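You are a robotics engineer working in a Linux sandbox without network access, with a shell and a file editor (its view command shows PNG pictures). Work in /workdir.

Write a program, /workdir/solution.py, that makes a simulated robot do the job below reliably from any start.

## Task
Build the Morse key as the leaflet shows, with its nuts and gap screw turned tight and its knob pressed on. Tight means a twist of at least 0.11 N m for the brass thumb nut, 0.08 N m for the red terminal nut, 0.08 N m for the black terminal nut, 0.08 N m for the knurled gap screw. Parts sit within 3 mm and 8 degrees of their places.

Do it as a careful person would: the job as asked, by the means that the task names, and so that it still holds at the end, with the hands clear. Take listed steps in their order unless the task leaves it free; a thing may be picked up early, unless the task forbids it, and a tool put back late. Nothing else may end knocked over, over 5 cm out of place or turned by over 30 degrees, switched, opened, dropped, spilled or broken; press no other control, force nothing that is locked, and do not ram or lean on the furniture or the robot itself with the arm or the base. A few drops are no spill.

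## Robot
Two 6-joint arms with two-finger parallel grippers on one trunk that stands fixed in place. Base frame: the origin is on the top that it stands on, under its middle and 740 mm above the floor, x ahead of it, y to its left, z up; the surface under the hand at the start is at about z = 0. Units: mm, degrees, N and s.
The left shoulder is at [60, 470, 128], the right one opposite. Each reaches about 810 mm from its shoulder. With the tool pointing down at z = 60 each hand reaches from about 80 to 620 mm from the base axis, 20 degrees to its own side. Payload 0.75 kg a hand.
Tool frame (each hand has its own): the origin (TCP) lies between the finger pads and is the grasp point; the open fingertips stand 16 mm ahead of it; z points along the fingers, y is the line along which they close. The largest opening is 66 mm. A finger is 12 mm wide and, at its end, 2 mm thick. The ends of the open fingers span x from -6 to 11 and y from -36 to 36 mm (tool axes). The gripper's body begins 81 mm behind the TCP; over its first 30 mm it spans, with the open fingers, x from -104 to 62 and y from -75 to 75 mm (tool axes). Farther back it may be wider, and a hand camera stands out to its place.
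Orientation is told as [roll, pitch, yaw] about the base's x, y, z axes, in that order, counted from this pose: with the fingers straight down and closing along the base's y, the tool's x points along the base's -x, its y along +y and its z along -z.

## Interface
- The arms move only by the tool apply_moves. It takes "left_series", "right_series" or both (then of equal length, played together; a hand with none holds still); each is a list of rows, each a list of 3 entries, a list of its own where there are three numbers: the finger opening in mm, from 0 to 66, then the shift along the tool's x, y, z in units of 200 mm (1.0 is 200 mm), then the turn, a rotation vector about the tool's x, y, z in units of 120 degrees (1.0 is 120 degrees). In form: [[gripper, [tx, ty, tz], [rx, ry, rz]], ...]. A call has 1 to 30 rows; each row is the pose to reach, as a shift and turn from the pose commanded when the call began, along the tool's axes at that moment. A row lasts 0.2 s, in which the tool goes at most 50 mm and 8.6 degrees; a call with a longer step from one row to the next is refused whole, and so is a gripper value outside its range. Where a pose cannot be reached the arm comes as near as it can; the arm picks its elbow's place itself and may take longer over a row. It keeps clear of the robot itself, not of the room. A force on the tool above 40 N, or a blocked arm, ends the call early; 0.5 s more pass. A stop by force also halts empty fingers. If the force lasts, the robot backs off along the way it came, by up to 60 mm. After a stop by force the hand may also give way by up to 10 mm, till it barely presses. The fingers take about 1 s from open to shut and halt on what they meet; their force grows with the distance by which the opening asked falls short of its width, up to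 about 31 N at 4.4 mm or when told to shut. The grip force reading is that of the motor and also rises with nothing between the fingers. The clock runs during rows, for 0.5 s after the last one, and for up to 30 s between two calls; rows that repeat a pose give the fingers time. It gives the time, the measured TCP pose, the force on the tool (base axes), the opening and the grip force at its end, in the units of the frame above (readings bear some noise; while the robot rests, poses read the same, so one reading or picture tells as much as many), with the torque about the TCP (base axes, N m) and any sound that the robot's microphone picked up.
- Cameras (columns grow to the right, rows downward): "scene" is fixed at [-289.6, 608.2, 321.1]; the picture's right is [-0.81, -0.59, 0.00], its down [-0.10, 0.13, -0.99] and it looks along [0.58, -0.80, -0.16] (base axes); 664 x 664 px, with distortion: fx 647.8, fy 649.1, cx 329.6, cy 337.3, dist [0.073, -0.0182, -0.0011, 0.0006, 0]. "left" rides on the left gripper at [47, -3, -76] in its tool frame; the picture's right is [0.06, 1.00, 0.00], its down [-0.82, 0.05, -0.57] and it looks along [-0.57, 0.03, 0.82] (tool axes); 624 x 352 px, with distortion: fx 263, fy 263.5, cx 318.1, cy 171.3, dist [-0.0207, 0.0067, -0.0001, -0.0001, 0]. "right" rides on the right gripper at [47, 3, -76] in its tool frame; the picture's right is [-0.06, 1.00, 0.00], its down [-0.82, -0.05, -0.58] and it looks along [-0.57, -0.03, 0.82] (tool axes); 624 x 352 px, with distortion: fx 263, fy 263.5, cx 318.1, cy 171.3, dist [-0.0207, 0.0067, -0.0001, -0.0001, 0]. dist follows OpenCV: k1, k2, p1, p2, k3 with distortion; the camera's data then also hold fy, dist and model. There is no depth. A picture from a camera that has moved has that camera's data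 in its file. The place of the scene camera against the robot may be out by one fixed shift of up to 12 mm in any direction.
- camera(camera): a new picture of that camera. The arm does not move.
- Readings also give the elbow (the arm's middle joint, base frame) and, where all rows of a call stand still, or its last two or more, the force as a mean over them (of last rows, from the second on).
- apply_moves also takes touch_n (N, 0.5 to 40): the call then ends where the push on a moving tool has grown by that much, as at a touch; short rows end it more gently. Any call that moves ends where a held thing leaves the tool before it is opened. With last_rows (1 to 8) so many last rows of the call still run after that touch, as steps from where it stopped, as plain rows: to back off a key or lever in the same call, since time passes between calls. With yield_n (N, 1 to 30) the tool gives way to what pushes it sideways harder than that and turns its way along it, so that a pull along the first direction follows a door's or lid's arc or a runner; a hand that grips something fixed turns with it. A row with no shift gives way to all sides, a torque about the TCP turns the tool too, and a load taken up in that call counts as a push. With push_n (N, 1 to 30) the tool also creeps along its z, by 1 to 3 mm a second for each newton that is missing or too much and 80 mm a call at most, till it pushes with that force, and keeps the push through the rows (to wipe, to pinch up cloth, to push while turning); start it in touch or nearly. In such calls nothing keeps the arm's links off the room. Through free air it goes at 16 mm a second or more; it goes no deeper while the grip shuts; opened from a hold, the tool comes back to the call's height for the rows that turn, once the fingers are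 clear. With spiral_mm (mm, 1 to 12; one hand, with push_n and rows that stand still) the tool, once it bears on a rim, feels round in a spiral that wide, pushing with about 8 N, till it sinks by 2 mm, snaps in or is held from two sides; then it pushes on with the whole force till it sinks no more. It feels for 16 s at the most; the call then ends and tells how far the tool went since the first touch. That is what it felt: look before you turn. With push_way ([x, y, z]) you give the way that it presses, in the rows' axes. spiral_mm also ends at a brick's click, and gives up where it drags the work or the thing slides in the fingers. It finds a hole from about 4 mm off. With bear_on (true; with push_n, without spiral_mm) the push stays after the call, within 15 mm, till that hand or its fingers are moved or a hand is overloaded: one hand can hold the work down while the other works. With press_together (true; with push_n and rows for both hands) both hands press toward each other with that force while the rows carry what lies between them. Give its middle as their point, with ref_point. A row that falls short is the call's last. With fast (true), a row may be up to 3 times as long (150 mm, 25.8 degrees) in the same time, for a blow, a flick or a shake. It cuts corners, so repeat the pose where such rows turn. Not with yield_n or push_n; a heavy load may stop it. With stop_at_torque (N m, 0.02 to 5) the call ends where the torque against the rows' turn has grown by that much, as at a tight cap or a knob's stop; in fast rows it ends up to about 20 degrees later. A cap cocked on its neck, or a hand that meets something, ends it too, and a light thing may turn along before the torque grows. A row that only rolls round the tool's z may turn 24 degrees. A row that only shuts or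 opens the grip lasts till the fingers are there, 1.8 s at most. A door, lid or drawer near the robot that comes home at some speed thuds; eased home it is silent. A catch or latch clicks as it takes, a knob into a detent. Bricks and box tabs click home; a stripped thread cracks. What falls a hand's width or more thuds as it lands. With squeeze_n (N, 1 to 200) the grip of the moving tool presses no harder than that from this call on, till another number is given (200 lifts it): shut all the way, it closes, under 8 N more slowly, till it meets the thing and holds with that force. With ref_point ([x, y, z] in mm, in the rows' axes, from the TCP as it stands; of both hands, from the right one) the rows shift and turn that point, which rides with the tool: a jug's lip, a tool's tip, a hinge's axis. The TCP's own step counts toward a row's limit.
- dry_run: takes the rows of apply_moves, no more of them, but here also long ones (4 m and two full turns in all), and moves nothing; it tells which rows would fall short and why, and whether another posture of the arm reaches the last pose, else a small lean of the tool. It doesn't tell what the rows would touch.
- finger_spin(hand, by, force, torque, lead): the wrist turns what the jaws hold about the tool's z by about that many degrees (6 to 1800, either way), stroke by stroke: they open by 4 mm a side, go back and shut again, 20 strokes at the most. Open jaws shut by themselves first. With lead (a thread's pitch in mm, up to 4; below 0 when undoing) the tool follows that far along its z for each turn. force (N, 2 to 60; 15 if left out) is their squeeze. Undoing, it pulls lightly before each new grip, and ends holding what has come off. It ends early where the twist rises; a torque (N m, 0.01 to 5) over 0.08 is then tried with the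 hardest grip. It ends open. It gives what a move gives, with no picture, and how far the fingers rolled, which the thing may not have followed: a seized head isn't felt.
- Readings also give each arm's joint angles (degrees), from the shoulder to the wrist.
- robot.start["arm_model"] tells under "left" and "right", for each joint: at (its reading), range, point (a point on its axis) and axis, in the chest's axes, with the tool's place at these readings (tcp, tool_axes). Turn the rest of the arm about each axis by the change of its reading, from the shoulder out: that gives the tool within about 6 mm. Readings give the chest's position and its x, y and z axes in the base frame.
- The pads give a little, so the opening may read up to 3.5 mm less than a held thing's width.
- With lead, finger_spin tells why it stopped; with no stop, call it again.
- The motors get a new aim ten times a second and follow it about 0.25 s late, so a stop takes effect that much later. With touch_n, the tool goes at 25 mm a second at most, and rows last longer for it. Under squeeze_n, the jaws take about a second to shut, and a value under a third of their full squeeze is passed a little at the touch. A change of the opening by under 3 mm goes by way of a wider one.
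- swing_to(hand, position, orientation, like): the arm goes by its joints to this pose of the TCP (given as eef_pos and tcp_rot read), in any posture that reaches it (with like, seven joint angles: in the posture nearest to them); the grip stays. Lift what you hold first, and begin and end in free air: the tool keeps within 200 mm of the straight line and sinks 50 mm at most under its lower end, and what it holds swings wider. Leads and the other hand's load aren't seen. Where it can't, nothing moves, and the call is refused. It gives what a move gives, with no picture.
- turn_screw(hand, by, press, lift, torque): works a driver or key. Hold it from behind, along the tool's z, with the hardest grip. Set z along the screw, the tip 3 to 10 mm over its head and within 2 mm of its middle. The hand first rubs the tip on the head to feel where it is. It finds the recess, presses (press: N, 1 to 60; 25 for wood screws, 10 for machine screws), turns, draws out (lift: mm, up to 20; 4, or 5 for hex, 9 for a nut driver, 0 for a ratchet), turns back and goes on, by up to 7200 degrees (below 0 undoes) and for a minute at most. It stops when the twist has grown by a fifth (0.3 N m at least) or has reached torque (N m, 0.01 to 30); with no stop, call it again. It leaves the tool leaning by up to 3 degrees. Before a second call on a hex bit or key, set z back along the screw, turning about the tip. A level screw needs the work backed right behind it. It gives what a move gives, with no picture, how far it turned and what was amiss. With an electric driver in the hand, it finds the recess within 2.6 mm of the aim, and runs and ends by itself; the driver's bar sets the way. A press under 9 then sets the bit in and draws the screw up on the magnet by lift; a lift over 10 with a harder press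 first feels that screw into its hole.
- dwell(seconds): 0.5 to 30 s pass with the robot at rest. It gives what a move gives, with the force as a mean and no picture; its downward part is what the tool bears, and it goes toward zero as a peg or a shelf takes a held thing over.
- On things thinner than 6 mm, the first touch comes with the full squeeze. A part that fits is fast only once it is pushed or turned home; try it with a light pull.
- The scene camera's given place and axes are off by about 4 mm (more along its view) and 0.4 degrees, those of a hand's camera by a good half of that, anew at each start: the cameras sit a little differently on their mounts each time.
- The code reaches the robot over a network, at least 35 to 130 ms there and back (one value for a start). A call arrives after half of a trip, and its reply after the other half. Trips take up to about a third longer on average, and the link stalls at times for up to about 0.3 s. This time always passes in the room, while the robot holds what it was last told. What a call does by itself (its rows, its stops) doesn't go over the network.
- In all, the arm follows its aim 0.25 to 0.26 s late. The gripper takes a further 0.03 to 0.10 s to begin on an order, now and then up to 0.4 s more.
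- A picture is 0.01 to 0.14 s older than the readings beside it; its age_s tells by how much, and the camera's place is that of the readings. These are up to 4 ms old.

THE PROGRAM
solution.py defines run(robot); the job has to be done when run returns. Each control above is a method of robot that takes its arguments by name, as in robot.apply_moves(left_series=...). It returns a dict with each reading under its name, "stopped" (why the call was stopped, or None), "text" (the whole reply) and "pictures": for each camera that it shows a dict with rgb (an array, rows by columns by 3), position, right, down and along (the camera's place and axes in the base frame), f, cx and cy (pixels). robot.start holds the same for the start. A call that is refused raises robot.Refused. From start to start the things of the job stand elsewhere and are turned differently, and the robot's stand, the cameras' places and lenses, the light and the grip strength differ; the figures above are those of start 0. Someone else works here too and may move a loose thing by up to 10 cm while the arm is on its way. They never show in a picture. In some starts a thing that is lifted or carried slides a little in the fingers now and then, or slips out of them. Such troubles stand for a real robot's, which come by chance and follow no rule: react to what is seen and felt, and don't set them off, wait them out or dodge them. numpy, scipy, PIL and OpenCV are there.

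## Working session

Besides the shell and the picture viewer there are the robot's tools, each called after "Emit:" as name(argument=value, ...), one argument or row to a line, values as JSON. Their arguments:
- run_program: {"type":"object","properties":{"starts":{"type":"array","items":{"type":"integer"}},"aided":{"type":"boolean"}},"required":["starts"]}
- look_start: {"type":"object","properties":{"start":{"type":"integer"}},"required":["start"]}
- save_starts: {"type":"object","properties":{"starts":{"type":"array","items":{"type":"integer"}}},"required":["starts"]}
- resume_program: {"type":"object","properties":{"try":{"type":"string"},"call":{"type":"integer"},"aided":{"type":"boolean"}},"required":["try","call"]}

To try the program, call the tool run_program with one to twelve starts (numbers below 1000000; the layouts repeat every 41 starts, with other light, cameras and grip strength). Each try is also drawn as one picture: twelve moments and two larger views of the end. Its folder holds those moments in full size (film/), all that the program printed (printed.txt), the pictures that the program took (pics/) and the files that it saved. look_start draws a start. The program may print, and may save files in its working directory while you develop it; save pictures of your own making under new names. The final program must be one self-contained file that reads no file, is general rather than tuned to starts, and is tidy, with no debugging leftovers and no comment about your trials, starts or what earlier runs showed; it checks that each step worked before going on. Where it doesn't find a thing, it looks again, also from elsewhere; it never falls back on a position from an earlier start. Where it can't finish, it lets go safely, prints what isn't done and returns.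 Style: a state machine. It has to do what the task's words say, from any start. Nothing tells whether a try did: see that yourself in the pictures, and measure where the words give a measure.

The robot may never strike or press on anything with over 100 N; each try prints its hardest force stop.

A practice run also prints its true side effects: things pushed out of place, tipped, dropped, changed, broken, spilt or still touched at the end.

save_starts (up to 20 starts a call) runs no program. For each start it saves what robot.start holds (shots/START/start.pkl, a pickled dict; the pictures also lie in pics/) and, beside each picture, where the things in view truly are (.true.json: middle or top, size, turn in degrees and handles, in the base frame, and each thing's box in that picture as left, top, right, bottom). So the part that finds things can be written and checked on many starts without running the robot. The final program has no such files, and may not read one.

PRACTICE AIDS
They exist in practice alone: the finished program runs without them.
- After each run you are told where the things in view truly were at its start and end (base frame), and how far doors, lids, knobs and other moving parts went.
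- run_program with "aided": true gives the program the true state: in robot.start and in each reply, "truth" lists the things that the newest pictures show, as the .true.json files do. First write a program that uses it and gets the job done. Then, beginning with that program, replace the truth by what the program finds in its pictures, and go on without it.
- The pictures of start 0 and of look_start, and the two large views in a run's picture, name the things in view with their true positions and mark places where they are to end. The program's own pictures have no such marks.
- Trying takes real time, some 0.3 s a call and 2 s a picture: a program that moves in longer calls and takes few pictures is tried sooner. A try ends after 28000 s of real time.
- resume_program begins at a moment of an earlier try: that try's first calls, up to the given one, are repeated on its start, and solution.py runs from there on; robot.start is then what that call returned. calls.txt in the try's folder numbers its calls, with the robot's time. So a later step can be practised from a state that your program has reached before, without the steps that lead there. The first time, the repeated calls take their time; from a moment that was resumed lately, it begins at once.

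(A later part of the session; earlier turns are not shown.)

```bash
cd /workdir; ls -la; ls src runs; wc -l src/*.py *.py
```

```text
total 136
drwxr-xr-x  8 agent agent  4096 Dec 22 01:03 .
drwxr-xr-x 22 root  root   4096 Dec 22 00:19 ..
drwxr-xr-x  2 agent agent  4096 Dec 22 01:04 __pycache__
-rw-r--r--  1 agent agent  9363 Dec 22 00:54 base1.pkl
-rw-r--r--  1 agent agent  9365 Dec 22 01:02 base2.pkl
-rw-r--r--  1 agent agent   265 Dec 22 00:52 build.py
-rw-r--r--  1 agent agent  5516 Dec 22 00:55 cal1.py
-rw-r--r--  1 agent agent  3185 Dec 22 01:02 cal2.py
-rw-r--r--  1 agent agent  2942 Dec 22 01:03 cal3.py
-rw-r--r--  1 agent agent  1127 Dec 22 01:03 cal_parts.py
-rw-r--r--  1 agent agent  1346 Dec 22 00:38 dev.py
-rw-r--r--  1 agent agent   907 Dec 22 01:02 kin.pkl
-rw-r--r--  1 agent agent   995 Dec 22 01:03 kin.py
-rw-r--r--  1 agent agent 14680 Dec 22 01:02 lib.py
-rw-r--r--  1 agent agent  5558 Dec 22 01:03 parts.pkl
drwxr-xr-x  2 agent agent  4096 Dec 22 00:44 pics
drwxr-xr-x  8 agent agent  4096 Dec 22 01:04 runs
drwxr-xr-x 46 agent agent  4096 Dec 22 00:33 shots
-rw-r--r--  1 agent agent  1174 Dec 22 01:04 solution.py
drwxr-xr-x  2 agent agent  4096 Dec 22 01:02 src
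drwxr-xr-x  3 agent agent  4096 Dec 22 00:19 start0
-rw-r--r--  1 agent agent   470 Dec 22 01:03 t.py
-rw-r--r--  1 agent agent   262 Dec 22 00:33 tru.py
-rw-r--r--  1 agent agent   831 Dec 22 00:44 viz.py
runs:
004_start0
005_start0
006_start0
006_start1
007_start0
008_start0

src:
00_head.py
10_geom.py
20_shapes.py
25_models.py
30_sight.py
    6 src/00_head.py
   82 src/10_geom.py
   69 src/20_shapes.py
   31 src/25_models.py
  137 src/30_sight.py
    4 build.py
   91 cal1.py
   47 cal2.py
   32 cal3.py
   16 cal_parts.py
   25 dev.py
   23 kin.py
  325 lib.py
   24 solution.py
   10 t.py
    7 tru.py
   12 viz.py
  941 total
```

```bash
cd /workdir; cat src/*.py
```

```text
"""Build the Morse key of the leaflet with two soft arms and their hand cameras."""

import cv2
import numpy as np
from scipy.spatial import ConvexHull
from scipy.spatial.transform import Rotation


# ------------------------------------------------------------------ geometry

DOWN = np.diag([-1.0, 1.0, -1.0])
UP = np.array([0.0, 0.0, 1.0])


def turn(vector):
    """The rotation matrix of a rotation vector in degrees."""
    return Rotation.from_rotvec(np.array(vector, float), degrees=True).as_matrix()


def turn_vector(matrix):
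    return Rotation.from_matrix(matrix[:3, :3]).as_rotvec(degrees=True)


def pose(place=(0, 0, 0), axes=None):
    frame = np.eye(4)
    frame[:3, 3] = place
    if axes is not None:
        frame[:3, :3] = axes
    return frame


def level_pose(place, yaw=0.0):
    return pose(place, turn([0, 0, yaw]))


def hand_axes(yaw, pitch=0.0):
    """Tool axes with the fingers down; a negative pitch points them away from the camera's side."""
    return turn([0, 0, yaw]) @ turn([0, pitch, 0]) @ DOWN


def inv(frame):
    return pose(-frame[:3, :3].T @ frame[:3, 3], frame[:3, :3].T)


def carry(frame, points):
    return np.asarray(points, float) @ frame[:3, :3].T + frame[:3, 3]


def unit(vector):
    vector = np.asarray(vector, float)
    return vector / np.maximum(np.linalg.norm(vector, axis=-1, keepdims=True), 1e-9)


def norm(vector):
    return float(np.linalg.norm(vector))


def wrap(angle, period=360.0):
    return (angle + period / 2) % period - period / 2


def heading(vector):
    return float(np.degrees(np.arctan2(vector[1], vector[0])))


def angle_between(a, b):
    return float(np.degrees(np.arccos(np.clip(unit(a) @ unit(b), -1, 1))))


def swing(a, b):
    """The smallest rotation that takes direction a to direction b."""
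    axis = np.cross(a, b)
    if norm(axis) < 1e-9:
        axis = np.cross(a, [0.6, 0.8, 0.0])
    return turn(unit(axis) * angle_between(a, b))


def offset(a, b):
    """The shift (mm) and turn (degrees) from pose a to pose b, in the axes both are given in."""
    return np.concatenate([b[:3, 3] - a[:3, 3], turn_vector(b[:3, :3] @ a[:3, :3].T)])


def nudged(frame, change):
    return pose(frame[:3, 3] + change[:3], turn(change[3:]) @ frame[:3, :3])


def shifted(frame, shift):
    return pose(frame[:3, 3] + shift, frame[:3, :3])


# ------------------------------------------------------------------ shapes

GREEN, TABLE, BLACK, BRASS, RED, STEEL, BLUE, WOOD, FINGER, HOLE = range(10)


class Solid:
    """A convex piece: its face planes, and its edges with the two faces that meet at each."""

    def __init__(self, points, stuff, creases=True):
        self.points = np.asarray(points, float)
        self.stuff = stuff
        hull = ConvexHull(self.points)
        normals = hull.equations[:, :3]
        ends, sides = [], []
        for face, neighbours in enumerate(hull.neighbors):
            for corner, other in enumerate(neighbours):
                if other > face and normals[face] @ normals[other] < 0.9999:
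                    ends.append(np.delete(hull.simplices[face], corner))
                    sides.append((normals[face], normals[other]))
        self.ends, self.sides = np.array(ends), np.array(sides)
        self.sharp = creases & (np.sum(self.sides[:, 0] * self.sides[:, 1], axis=1) < 0.3)
        self.planes = hull.equations[np.unique(hull.equations.round(4), axis=0, return_index=True)[1]]


class Shape:
    """Convex pieces that move as one."""

    def __init__(self, *solids):
        self.solids = solids
        firsts = np.cumsum([0] + [len(s.points) for s in solids])
        self.points = np.vstack([s.points for s in solids])
        self.ends = np.vstack([s.ends + first for s, first in zip(solids, firsts)])
        self.sides = np.vstack([s.sides for s in solids])
        self.sharp = np.concatenate([s.sharp for s in solids])
        self.owner = np.concatenate([np.full(len(s.ends), i) for i, s in enumerate(solids)])
        self.planes = np.vstack([s.planes for s in solids])
        self.counts = np.array([len(s.planes) for s in solids])
        self.stuff = np.array([s.stuff for s in solids])
        self.middles = np.array([s.points.mean(axis=0) for s in solids])


def block(xs, ys, zs, stuff, corner=0.0, bevel=0.0, creases=True):
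    """A box; its upright corners may be rounded and its level edges too."""
    angles = np.radians([0, 30, 60, 90] if corner else [0])
    levels = [(zs[0], 0), (zs[1], 0)]
    if bevel:
        arc = [(bevel * (1 - np.sin(a)), bevel * (1 - np.cos(a))) for a in np.radians([0, 45, 90])]
        levels = [(zs[0] + rise, inset) for rise, inset in arc] + [(zs[1] - rise, inset) for rise, inset in arc]
    points = [(x - sx * (corner - (corner - inset) * np.cos(a)), y - sy * (corner - (corner - inset) * np.sin(a)), z)
              for sx, x in zip((-1, 1), xs) for sy, y in zip((-1, 1), ys) for a in angles for z, inset in levels]
    return Solid(points, stuff, creases)


def turned(profile, stuff, at=(0, 0), sides=24, axes=np.eye(3), creases=True):
    """A convex body of revolution from (radius, height) pairs."""
    angles = np.arange(sides) * 2 * np.pi / sides
    points = np.array([(r * np.cos(a), r * np.sin(a), z) for r, z in profile for a in angles])
    return Solid(points @ axes.T + [at[0], at[1], at[2] if len(at) > 2 else 0], stuff, creases)


def rod(radius, low, high, stuff, at=(0, 0), **more):
    return turned([(radius, low), (radius, high)], stuff, at, **more)


def mark(radius, height, stuff=HOLE, at=(0, 0)):
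    """A round patch in a level face, such as the mouth of a hole."""
    return rod(radius, height - 0.03, height + 0.03, stuff, at, sides=16, creases=False)


def finger_pair(gap):
    """Both fingers in the tool's frame: the two wedges that end in the tips, and all that they hide."""
    def level(xs, ys, z, side):
        return [(x, side * (y + gap / 2), z) for x in xs for y in ys]

    wedges, roots = [], []
    for side in (-1, 1):
        knee = level((-15.6, 18.7), (3.9, 15.0), -26, side)
        wedges.append(Solid(level((-0.7, 9.1), (-0.2, 1.75), 15.6, side) + knee, FINGER, False))
        roots.append(Solid(knee + level((-20, 21.5), (4.5, 19), -38, side), FINGER, False))
        roots.append(Solid(level((-19, 20.5), (4.5, 18), -35, side) + level((-22, 26), (5, 21), -43, side)
                           + level((-26, 28), (6, 22), -62, side), FINGER, False))
    return Shape(*wedges), Shape(*roots)


PALETTE = [
    (GREEN, 1.0, (5.7, -0.085, 0.025), (0.35, 0.025, 0.02)),
    (TABLE, 1.0, (6.25, 0.02, 0.05), (0.25, 0.015, 0.025)),
    (BLACK, 0.7, (5.15, 0.0, 0.0), (0.4, 0.02, 0.02)),
    (BLACK, 0.3, (4.6, -0.04, 0.02), (0.35, 0.04, 0.03)),
    (BRASS, 0.6, (5.9, 0.1, 0.29), (0.35, 0.04, 0.06)),
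    (BRASS, 0.4, (4.9, 0.07, 0.28), (0.45, 0.07, 0.08)),
    (RED, 1.0, (5.6, 0.42, 0.22), (0.4, 0.1, 0.08)),
    (STEEL, 1.0, (6.0, -0.01, 0.025), (0.3, 0.025, 0.02)),
    (BLUE, 1.0, (5.2, -0.13, -0.09), (0.5, 0.05, 0.07)),
    (WOOD, 1.0, (5.8, 0.11, 0.16), (0.4, 0.03, 0.04)),
    (FINGER, 1.0, (4.8, 0.0, 0.01), (0.4, 0.02, 0.02)),
    (HOLE, 1.0, (4.6, 0.02, 0.1), (0.6, 0.1, 0.15)),
]


# ------------------------------------------------------------------ seeing

class Picture:
    """One picture of a hand camera. Points are in the camera's frame: right, down, along."""

    def __init__(self, shot, balance=(1.0, 1.0, 1.0)):
        self.rgb = cv2.GaussianBlur(shot["rgb"].astype(np.float32), (0, 0), 0.6) * np.float32(balance)
        self.focus = np.array([shot["f"], shot.get("fy", shot["f"])])
        self.centre = np.array([shot["cx"], shot["cy"]])
        self.dist = np.array(shot.get("dist", np.zeros(5)), float)
        self.size = np.array(self.rgb.shape[1::-1])

    def distort(self, flat):
        k1, k2, p1, p2, k3 = self.dist
        x, y = flat[..., 0], flat[..., 1]
        rr = np.minimum(x * x + y * y, 4.0)
        gain = 1 + rr * (k1 + rr * (k2 + rr * k3))
        return np.stack([x * gain + 2 * p1 * x * y + p2 * (rr + 2 * x * x),
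                         y * gain + 2 * p2 * x * y + p1 * (rr + 2 * y * y)], axis=-1)

    def pixels(self, points):
        points = np.asarray(points, float)
        return self.distort(points[..., :2] / np.maximum(points[..., 2:], 1.0)) * self.focus + self.centre

    def rays(self, pixels):
        goal = (np.asarray(pixels, float) - self.centre) / self.focus
        flat = goal.copy()
        for _ in range(3):
            flat += goal - self.distort(flat)
        return np.concatenate([flat, np.ones_like(flat[..., :1])], axis=-1)

    def holds(self, pixels, margin=3):
        return np.all((pixels >= margin) & (pixels <= self.size - 1 - margin), axis=-1)

    def sample(self, pixels):
        """Colours at a table of pixel positions."""
        return cv2.remap(self.rgb, pixels.astype(np.float32), None, cv2.INTER_LINEAR, borderMode=cv2.BORDER_REPLICATE)


def tone(rgb):
    """Log brightness, red over green and yellow over blue."""
    total = rgb.sum(axis=-1) + 20.0
    red, green, blue = rgb[..., 0], rgb[..., 1], rgb[..., 2]
    return np.stack([np.log(total), (red - green) / total, ((red + green) / 2 - blue) / total], axis=-1)


def likeness(rgb):
    """For each colour, the log likelihood that it shows each stuff (last axis)."""
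    tones = tone(rgb)
    result = np.full(rgb.shape[:-1] + (10,), 0.02, np.float32)
    for stuff, share, middle, spread in PALETTE:
        distance = np.square((tones - np.float32(middle)) / np.float32(spread)).sum(axis=-1)
        result[..., stuff] += share / np.prod(spread) / 15.7 * (1 + distance / 8) ** -5.5
    return np.log(result)


def cast(rays, bodies):
    """For rays from the camera: the depth and number of the first piece that each meets among (shape, pose) pairs."""
    normals = np.vstack([s.planes[:, :3] @ at[:3, :3].T for s, at in bodies])
    offsets = np.concatenate([s.planes[:, 3] - s.planes[:, :3] @ at[:3, :3].T @ at[:3, 3] for s, at in bodies])
    counts = np.concatenate([s.counts for s, _ in bodies])
    firsts = np.cumsum(counts) - counts
    slope = rays.astype(np.float32) @ normals.T.astype(np.float32)
    slope[slope == 0] = 1e-9
    depth = -offsets.astype(np.float32) / slope
    enter = np.maximum.reduceat(np.where(slope < 0, depth, 0), firsts, axis=1)
    leave = np.minimum.reduceat(np.where(slope > 0, depth, 1e9), firsts, axis=1)
    enter[enter >= leave] = 1e9
    piece = enter.argmin(axis=1)
    return enter[np.arange(len(rays)), piece], piece


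class Outline:
    """Points along the visible edges of a shape, with their outward normals and the stuffs on both sides."""

    def __init__(self, picture, shape, at, others, step=3.0):
        corners = carry(at, shape.points)
        spots = picture.pixels(corners)
        first, last = shape.ends.T
        facing = np.einsum("esk,ek->es", shape.sides, inv(at)[:3, 3] - shape.points[first]) > 0
        rim = facing[:, 0] != facing[:, 1]
        edges = np.flatnonzero((rim | (facing[:, 0] & shape.sharp)) & (np.maximum(corners[first, 2], corners[last, 2]) > 30))
        span = np.minimum(np.linalg.norm(spots[first[edges]] - spots[last[edges]], axis=1), 900)
        counts = np.ceil(span / step).astype(int) * (span > 0.3)
        edge = np.repeat(edges, counts)
        share = (np.arange(len(edge)) - np.repeat(np.cumsum(counts) - counts, counts) + 0.5) / np.repeat(counts, counts)
        weight = np.repeat(span / np.maximum(counts, 1), counts) / step
        way = corners[last[edge]] - corners[first[edge]]
        seen = corners[first[edge]] + share[:, None] * way
        pixels = picture.pixels(seen)
        keep = picture.holds(pixels) & (seen[:, 2] > 30)
        edge, share, weight, way, seen, pixels = (v[keep] for v in (edge, share, weight, way, seen, pixels))
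        normal = unit(picture.pixels(seen + 0.1 * unit(way)) - pixels)[:, ::-1] * [1, -1]
        inward = picture.pixels(seen + 0.1 * unit(carry(at, shape.middles)[shape.owner[edge]] - seen)) - pixels
        normal *= -np.sign(np.sum(normal * inward, axis=1, keepdims=True))
        bodies = [(shape, at)] + list(others)
        stuffs = np.concatenate([s.stuff for s, _ in bodies])
        depth, piece = cast(picture.rays(np.vstack([pixels - 0.7 * normal, pixels + 2.0 * normal])), bodies)
        stuff = np.where(depth < 1e8, stuffs[piece], -1).reshape(2, -1)
        depth, piece = depth.reshape(2, -1), piece.reshape(2, -1)
        slack = 1.5 + 0.025 * seen[:, 2]
        keep = (piece[0] == shape.owner[edge]) & (depth[1] > seen[:, 2] - slack)
        keep &= ~rim[edge] | (stuff[0] != stuff[1]) | (depth[1] > seen[:, 2] + 2 * slack)
        self.points = carry(inv(at), seen[keep])
        self.edge, self.share, self.weight = edge[keep], share[keep], weight[keep]
        self.pixels, self.normal = pixels[keep], normal[keep]
        self.inner, self.outer = stuff[:, keep]

    def __len__(self):
        return len(self.points)

    def search(self, picture, reach):
        """Move along each normal to the edge that fits best; gives its distance (pixels) and how good it is."""
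        steps = np.arange(-reach - 3, reach + 4)
        strip = picture.sample(self.pixels[:, None] + steps[None, :, None] * self.normal[:, None])
        rows = np.arange(len(self))
        change = np.linalg.norm(strip[:, 2:] - strip[:, :-2], axis=2)
        level = np.sqrt(np.linalg.norm(strip[:, 2:] + strip[:, :-2], axis=2) + 30)
        middle, before, after = change[:, 2:-2], change[:, 1:-3], change[:, 3:-1]
        strength = (change / level)[:, 2:-2]
        like = likeness(strip)
        inner = like[rows, :, self.inner]
        rivals = np.where(np.arange(10) == self.inner[:, None, None], -9, like)[:, :, :FINGER].max(axis=2)
        outer = np.where((self.outer >= 0)[:, None], like[rows, :, self.outer], rivals)
        vote = np.tanh((inner - outer) / 3)
        inside, outside = (vote[:, :-6] + vote[:, 1:-5]) / 2, (vote[:, 5:-1] + vote[:, 6:]) / 2
        match = np.clip((inside - outside) / 1.5, 0.0, 1.0)
        own = np.tanh(np.clip(inner - like.max(axis=2) + 4, 0, 4) / 2)
        alike = (self.inner == self.outer) | (self.inner == HOLE) | ((self.inner == BLACK) & (self.outer == FINGER))
        match = np.where(alike[:, None], 0.5 * own[:, 5:-1], match)
        worth = strength ** 2 / (strength ** 2 + 0.5) * match * ((middle >= before) & (middle > after))
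        best = np.argmax(worth * np.exp(-0.5 * (steps[3:-3] / (0.7 * reach)) ** 2), axis=1)
        low, top, high = before[rows, best], middle[rows, best], after[rows, best]
        fine = np.clip((high - low) / (2 * np.maximum(2 * top - low - high, 1e-3)), -0.5, 0.5)
        return steps[3:-3][best] + fine, worth[rows, best]
```

```bash
cd /workdir; cat dev.py kin.py cal1.py cal2.py tru.py viz.py build.py
```

```text
import numpy as np, pickle, os, sys, time
from scipy.spatial.transform import Rotation as Rot
np.set_printoptions(precision=2,suppress=True,linewidth=160)
R0=np.diag([-1.,1,-1])
def rot(rpy): return Rot.from_euler('xyz',rpy,degrees=True).as_matrix()@R0
LOG=[]
def save(): pickle.dump(LOG,open('log.pkl','wb'))
class A:
    def __init__(s,robot,side):
        s.r=robot;s.side=side;s.p=np.array(robot.start[side+'_eef_pos']);s.R=rot(robot.start[side+'_tcp_rot']);s.g=66;s.last=robot.start
    def go(s,p,rpy,g=None,hold=2,n=None,quiet=False,**k):
        p=np.array(p,float);R=rot(rpy)
        if g is not None:s.g=g
        d=s.R.T@(p-s.p);w=Rot.from_matrix(s.R.T@R).as_rotvec(degrees=True)
        n=n or int(max(np.linalg.norm(d)/30,np.linalg.norm(w)/7,0))+1
        rows=[[s.g,list(d*i/n/200),list(w*i/n/120)] for i in list(range(1,n+1))+[n]*hold]
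        r=s.r.apply_moves(**{s.side+'_series':rows},**k)
        s.p=p;s.R=R;s.last=r
        LOG.append(dict(kind='move',side=s.side,p=p,R=R,r=r))
        if not quiet: print(s.side[0],p,rpy,'err',r[s.side+'_eef_pos']-p,np.array(r[s.side+'_tcp_rot'])-rpy,r.get(s.side+'_mean force'),r['stopped'] or '')
        return r
    def pic(s):
        c=s.r.camera(camera=s.side)
        LOG.append(dict(kind='pic',side=s.side,pic=c['pictures'][s.side],truth=c.get('truth'),r=s.last))
        return c
from cal1 import *
import pickle
def chain(start,side,q):
    m=start['arm_model'][side];idx=[0,1,3,4,5,6];T=np.eye(4);P=[];A=[]
    C=pose(start['chest position'],np.array(start['chest axes']).T);T=C.copy()
    for j in idx:
        p=np.array(m['point'][j]);a=unit(m['axis'][j])
        P.append(carry(T,p));A.append(T[:3,:3]@a)
        R=turn(a*(q[j]-m['at'][j]));T=T@pose(p-R@p,R)
    return np.array(P),np.array(A),T@pose(m['tcp'],np.array(m['tool_axes']).T)
def grav(P,A,T):
    # point masses: (place, kg, first joint index that does not carry it)
    M=[((P[1]+P[2])/2,.8,2),((P[2]+P[4])/2,.7,3),(T[:3,3]-130*T[:3,2],.75,6)]
    tau=np.zeros(6)
    for c,m,n in M:
        tau[:n]+=np.sum(A[:n]*np.cross(c-P[:n],[0,0,-9.81e-3*m]),1)
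    return tau
def ik(start,side,T,q):
    q=np.array(q,float);idx=[0,1,3,4,5,6]
    for _ in range(6):
        P,A,C=chain(start,side,q);J=np.hstack([np.cross(A,C[:3,3]-P)*np.pi/180,A]).T
        q[idx]+=np.linalg.solve(J,offset(C,T))
    return q[idx]
from lib import *
from viz import *
from dev import rot
from scipy.optimize import least_squares
import scipy.sparse as sp
np.set_printoptions(precision=2,suppress=True,linewidth=160)
P0=dict(ph=17.,pl=1.5,bx=-16.,bh=12.,bi=10.,bm=20.,bo=39.,bz=47.,sy=28.,sr=2.5,ax=-52.,ar=5.,az=24.,px=26.,pr=3.,pz=27.,rx=58.,ro=10.,ri=7.,rz=20.,tx=-85.,ty=31.,wr=11.5,wz=18.5,hr=7.,hz=23.,tz=38.,tr=2.5,sl=3.5,sz=40.,L=100.,W=46.,st=67.)
def base(p):
    g=type('o',(),p);S=[block((-g.L,g.L),(-g.W,g.W),(g.pl,g.ph),BLACK,3,1.0)]
    for s in (1,-1):
        ys=lambda a,b:(a,b) if s>0 else (-b,-a)
        S+=[block((g.bx-g.bh,g.bx+g.bh),ys(g.bi,g.bo),(g.ph,g.bz),BRASS),
            turned([(g.sr,g.bz),(g.sr,g.st-1.2),(g.sr-1.2,g.st)],BRASS,(g.bx,s*g.sy),12,creases=False),
            rod(g.wr,g.ph,g.wz,RED if s<0 else BLACK,(g.tx,s*g.ty),creases=False),
            turned([(g.hr,g.wz),(g.hr,g.hz)],BRASS,(g.tx,s*g.ty),6,axes=turn([0,0,HEXA])),
            turned([(g.tr,g.hz),(g.tr,g.tz-1.2),(g.tr-1.2,g.tz)],BRASS,(g.tx,s*g.ty),12,creases=False)]
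    S+=[rod(g.ar,g.ph,g.az,BRASS,(g.ax,0),sides=16),turned([(g.pr,g.ph),(g.pr,g.pz-1),(g.pr-1,g.pz)],BRASS,(g.px,0),12,creases=False),
        rod(g.ro,g.ph,g.rz,BRASS,(g.rx,0)),mark(g.ri,g.rz,HOLE,(g.rx,0))]
    return Shape(*S)
HEXA=30
KEY=level_pose((349,-60,9),-90)
BOARD=Shape(block((-290,290),(-160,160),(0,9),GREEN));BAT=level_pose((374,-64,0),-90)
def finger(s):
    f=lambda pts:[(x,s*y,z) for x,y,z in pts]
    return Shape(Solid(f([(8.5,0,17),(-1,0,17),(8.5,1.5,17),(-1,1.5,17),(27,3,-35),(27,18,-35),(-15,3,-35),(-15,18,-35)]),FINGER),
      Solid(f([(27,3,-35),(27,18,-35),(-15,3,-35),(-15,18,-35),(38,4,-50),(38,21,-50),(36,4,-62),(36,21,-62),(-20,4,-62),(-20,21,-62)]),FINGER))
FI=[finger(-1),finger(1)]
def campose(pic): return pose(pic['position'],np.array([pic['right'],pic['down'],pic['along']]).T)
def toolpose(e): return pose(e['r'][e['side']+'_eef_pos'],rot(e['r'][e['side']+'_tcp_rot']))
def fingers(e):
    T=inv(campose(e['pic']))@toolpose(e);g=e['r'][e['side']+'_finger_gap']
    return [(FI[0],T@pose((0,-g/2,0))),(FI[1],T@pose((0,g/2,0)))]
def draw(pic,outs,z=2,found=None):
    im=cv2.resize(((np.clip(pic.rgb,0,255)/255)**.75*255).astype(np.uint8),None,fx=z,fy=z,interpolation=cv2.INTER_CUBIC)
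    for o in outs:
        for p in o.pixels: cv2.circle(im,tuple(np.round(((p+.5)*z-.5)*16).astype(int)),10,(255,0,255),-1,cv2.LINE_AA,4)
    return im
def solve(pic,o,d,w,at,sig,prior=None):
    goal=o.pixels+o.normal*d[:,None]
    for it in range(5):
        X=carry(at,o.points);r=np.sum((pic.pixels(X)-goal)*o.normal,1)
        n=o.normal*pic.focus
        g=np.column_stack([n/X[:,2:],-np.sum(n*X[:,:2],1)/X[:,2]**2])
        J=np.hstack([g,np.cross(X-at[:3,3],g)*np.pi/180])
        W=w*o.weight/(1+(r/sig)**2)**2
        H=J.T@(J*W[:,None])+np.diag([1e-2]*3+[.1]*3)*sig**2
        at=nudged(at,-np.linalg.solve(H,J.T@(W*r)))
    return at,r
def coarse(pic,sh,at,others):
    o=Outline(pic,sh,at,others,5);like=likeness(pic.rgb);like=np.clip(like-like.max(2,keepdims=True),-3,0)
    k=(o.inner!=o.outer)&(o.outer>=0)&(o.inner!=HOLE)
    D=np.mgrid[-44:45:2,-44:45:2].reshape(2,-1).T
    sc=0
    for s,a,b in((-2,o.inner,o.outer),(2,o.outer,o.inner)):
        q=np.round(o.pixels[k]+s*o.normal[k]).astype(int)[None]+D[:,None];x=np.clip(q[...,0],0,623);y=np.clip(q[...,1],0,351)
        sc=sc+((like[y,x,a[k]]-like[y,x,b[k]])*o.weight[k]*np.where(o.inner[k]==BRASS,2,1)).sum(1)
    d=D[sc.argmax()];c=o.pixels.mean(0)
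    return pose(axes=swing(unit(pic.rays(c)),unit(pic.rays(c+d))))@at
def others(e,at): return fingers(e)+[(BOARD,at@inv(KEY)@BAT)]
def bundle(fn,p,free,views,rounds=(6,4,4,3),fixpose=False,verbose=True,psig=1.0):
    "views: dicts with pic, at, others(at)"
    p=dict(p)
    for reach in rounds:
        cache={}
        def get(key):
            if key not in cache:
                f=fn if key is None else (lambda p:fn(p,key))
                sh=f(p);cache[key]=sh,[(f({**p,k:p[k]+.01}).points-sh.points)/.01 for k in free]
            return cache[key]
        Hs=np.eye(len(free))*psig;bs=np.zeros(len(free));keep=[];tot=[]
        for v in views:
            sh,dV=get(v.get('key'));pic=v['pic'];o=Outline(pic,sh,v['at'],v['others'](v['at']));d,w=o.search(pic,reach)
            if 'at0' in v: at,r=v['at'],-d
            elif not fixpose: at,r=solve(pic,o,d,w,v['at'],reach/3)
            else: at,r=v['at'],-d
            X=carry(at,o.points);n=o.normal*pic.focus
            g=np.column_stack([n/X[:,2:],-np.sum(n*X[:,:2],1)/X[:,2]**2])
            J=np.hstack([g,np.cross(X-at[:3,3],g)*np.pi/180]);a,b=sh.ends[o.edge].T
            gb=g@at[:3,:3]
            Jp=np.column_stack([np.sum(gb*(D[a]*(1-o.share[:,None])+D[b]*o.share[:,None]),1) for D in dV])
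            W=w*o.weight/(1+(r/(reach/3))**2)**2
            A=J.T@(J*W[:,None])+np.diag(v.get('prior',[1e-3]*6))+np.eye(6)*(1e9 if fixpose else 0);B=J.T@(Jp*W[:,None]);ga=J.T@(W*r)
            if 'at0' in v: ga=ga+np.array(v['prior'])*offset(v['at0'],at)
            Ai=np.linalg.inv(A);Hs+=Jp.T@(Jp*W[:,None])-B.T@Ai@B;bs+=Jp.T@(W*r)-B.T@Ai@ga
            keep.append((v,at,Ai,B,ga));v['rms']=np.sqrt((W*r*r).sum()/W.sum());v['q']=W.sum()/o.weight.sum();tot.append((v['rms'],v['q']))
        dp=-np.linalg.solve(Hs,bs)
        for k,x in zip(free,dp): p[k]+=x
        for v,at,Ai,B,ga in keep: v['at']=nudged(at,-Ai@(ga+B@dp))
        if verbose: print(reach,np.mean(tot,0),np.abs(dp).max().round(2))
    print({k:round(float(p[k]),2) for k in p})
    return p
from kin import *
import cal1
def green(rgb):
    c=rgb[::3,::3].reshape(-1,3).astype(float);t=tone(c)
    k=(t[:,1]<-.05)&(t[:,1]>-.17)&(t[:,0]>5.0)&(np.abs(t[:,2]-.04)<.06)
    return c[k]
def balance(E,side): return np.array([84,110,90])/np.median(np.vstack([green(e['pic']['rgb']) for e in E if e['side']==side]),0)
def mounts(E,side):
    "tool pose in camera frame from the fingers"
    E=[e for e in E if e['side']==side][:8];T0=inv(campose(E[0]['pic']))@toolpose(E[0]);T=T0.copy()
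    pr=np.array([.5]*3+[60]*3);Ps=[(Picture(e['pic'],balance(E,side)),finger_pair(e['r'][side+'_finger_gap'])) for e in E]
    for reach in (14,8,5,3,3):
        H=np.diag(pr);b=pr*offset(T0,T)
        for pic,(w_,r_) in Ps:
            o=Outline(pic,w_,T,[(r_,T)]);d,w=o.search(pic,reach);X=carry(T,o.points);n=o.normal*pic.focus
            g=np.column_stack([n/X[:,2:],-np.sum(n*X[:,:2],1)/X[:,2]**2]);J=np.hstack([g,np.cross(X-T[:3,3],g)*np.pi/180])
            W=w*o.weight/(1+(d/reach*3)**2)**2*(o.points[:,2]>-22);H=H+J.T@(J*W[:,None]);b=b-J.T@(W*d)
        T=nudged(T,-np.linalg.solve(H,b))
    return T,offset(T0,T)
def load(run):
    E=pics(run);st=pickle.load(open(f'runs/{run}/start.pkl','rb'))
    for side in {e['side'] for e in E}:
        bal=balance(E,side);T,off=mounts(E,side);print(run,side,bal,off)
        for e in E:
            if e['side']==side: e['P']=Picture(e['pic'],bal);e['tool']=T;e['F']=[(s,T) for s in finger_pair(e['r'][side+'_finger_gap'])];e['start']=st
    return E
B0=dict(ph=21.,pl=2.5,bev=1.5,cor=3.,bx=-15.6,bh=12.,bi=9.1,bo=37.1,bz=47.,sy=28.2,sr=2.4,ax=-52.,ar=4.85,az=28.1,px=24.5,pr=2.9,pz=30.3,rx=56.7,ro=9.7,ri=7.,rz=24.7,rb=1.,tx=-84.2,ty=32.3,wr=10.6,wz=23.2,hr=7.,hz=27.,tz=39.3,tr=2.5,st=67.,L=100.,W=46.)
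def base(p):
    g=type('o',(),p);S=[block((-g.L,g.L),(-g.W,g.W),(g.pl,g.ph),BLACK,g.cor,g.bev)]
    for s in (1,-1):
        ys=lambda a,b:(a,b) if s>0 else (-b,-a)
        S+=[block((g.bx-g.bh,g.bx+g.bh),ys(g.bi,g.bo),(g.ph,g.bz),BRASS),
            turned([(g.sr,g.bz),(g.sr,g.st-1.2),(g.sr-1.2,g.st)],BRASS,(g.bx,s*g.sy),12,creases=False),
            turned([(g.hr,g.wz),(g.hr,g.hz)],BRASS,(g.tx,s*g.ty),6,axes=turn([0,0,30])),
            turned([(g.tr,g.hz),(g.tr,g.tz-1.2),(g.tr-1.2,g.tz)],BRASS,(g.tx,s*g.ty),12,creases=False)]
    S+=[rod(g.wr,g.ph,g.wz,RED,(g.tx,-g.ty),creases=False),rod(g.ar,g.ph,g.az,BRASS,(g.ax,0),sides=16),turned([(g.pr,g.ph),(g.pr,g.pz-1),(g.pr-1,g.pz)],BRASS,(g.px,0),12,creases=False),
        turned([(g.ro,g.ph),(g.ro,g.rz-g.rb),(g.ro-g.rb,g.rz)],BRASS,(g.rx,0),creases=False)]
    return Shape(*S)
def kmodel(x,e,C=None):
    P,A,T=chain(e['start'],e['side'],e['r'][e['side']+'_joint angles']);tau=grav(P,A,T)
    dl=x[:6]+tau*np.r_[0,x[9:13],0];G=np.eye(4)
    for j in range(6): R=turn(A[j]*dl[j]);G=G@pose(P[j]-R@P[j],R)
    return pose(x[6:9])@G@toolpose(e)@pose(x[13:16],turn(x[16:19]))@inv(e['tool'])
def kfit(D,sag=1):
    def res(x): return np.r_[np.concatenate([offset(kmodel(x,e),C)*[1,1,1,3,3,3] for e,C in D]),x*np.r_[[.15]*6,[.5]*3,[.3 if sag else 100]*4,[.7]*3,[2]*3]]
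    x=least_squares(res,np.zeros(19),loss='soft_l1').x
    return x,np.array([offset(kmodel(x,e),C) for e,C in D])
import json
def things(s):
    seen={}
    for c in ['scene','left','right']:
        for t in json.load(open(f'/workdir/shots/{s}/pics/000_{c}.true.json'))['things']:
            seen[(t['name'],tuple(t['centre']))]=t
    return [seen[k] for k in sorted(seen)]
import cv2,pickle,numpy as np
def pics(run): return [e for e in pickle.load(open(f'/workdir/runs/{run}/log.pkl','rb')) if e['kind']=='pic']
def sheet(ims,cols=2,name='a',fx=1,labels=None):
    ims=[np.ascontiguousarray(i) for i in ims]
    if fx!=1: ims=[cv2.resize(i,None,fx=fx,fy=fx,interpolation=cv2.INTER_CUBIC if fx>1 else cv2.INTER_AREA) for i in ims]
    else: ims=[i.copy() for i in ims]
    if labels is not None:
        for i,l in zip(ims,labels): cv2.putText(i,str(l),(4,14),0,.5,(255,255,0),1,cv2.LINE_AA)
    h=max(i.shape[0] for i in ims);w=max(i.shape[1] for i in ims)
    ims=[np.pad(i,((0,h-i.shape[0]),(0,w-i.shape[1]),(0,0))) for i in ims]
    while len(ims)%cols: ims.append(ims[0]*0)
    cv2.imwrite(f'/workdir/pics/{name}.png',np.vstack([np.hstack(ims[i:i+cols]) for i in range(0,len(ims),cols)])[...,::-1])
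import glob,sys
def text(upto='99'): return ''.join(open(f).read() for f in sorted(glob.glob('/workdir/src/*.py')) if f.split('/')[-1][:2]<=upto)
if __name__=='__main__':
    open('/workdir/solution.py','w').write(text()); open('/workdir/lib.py','w').write(text())
```

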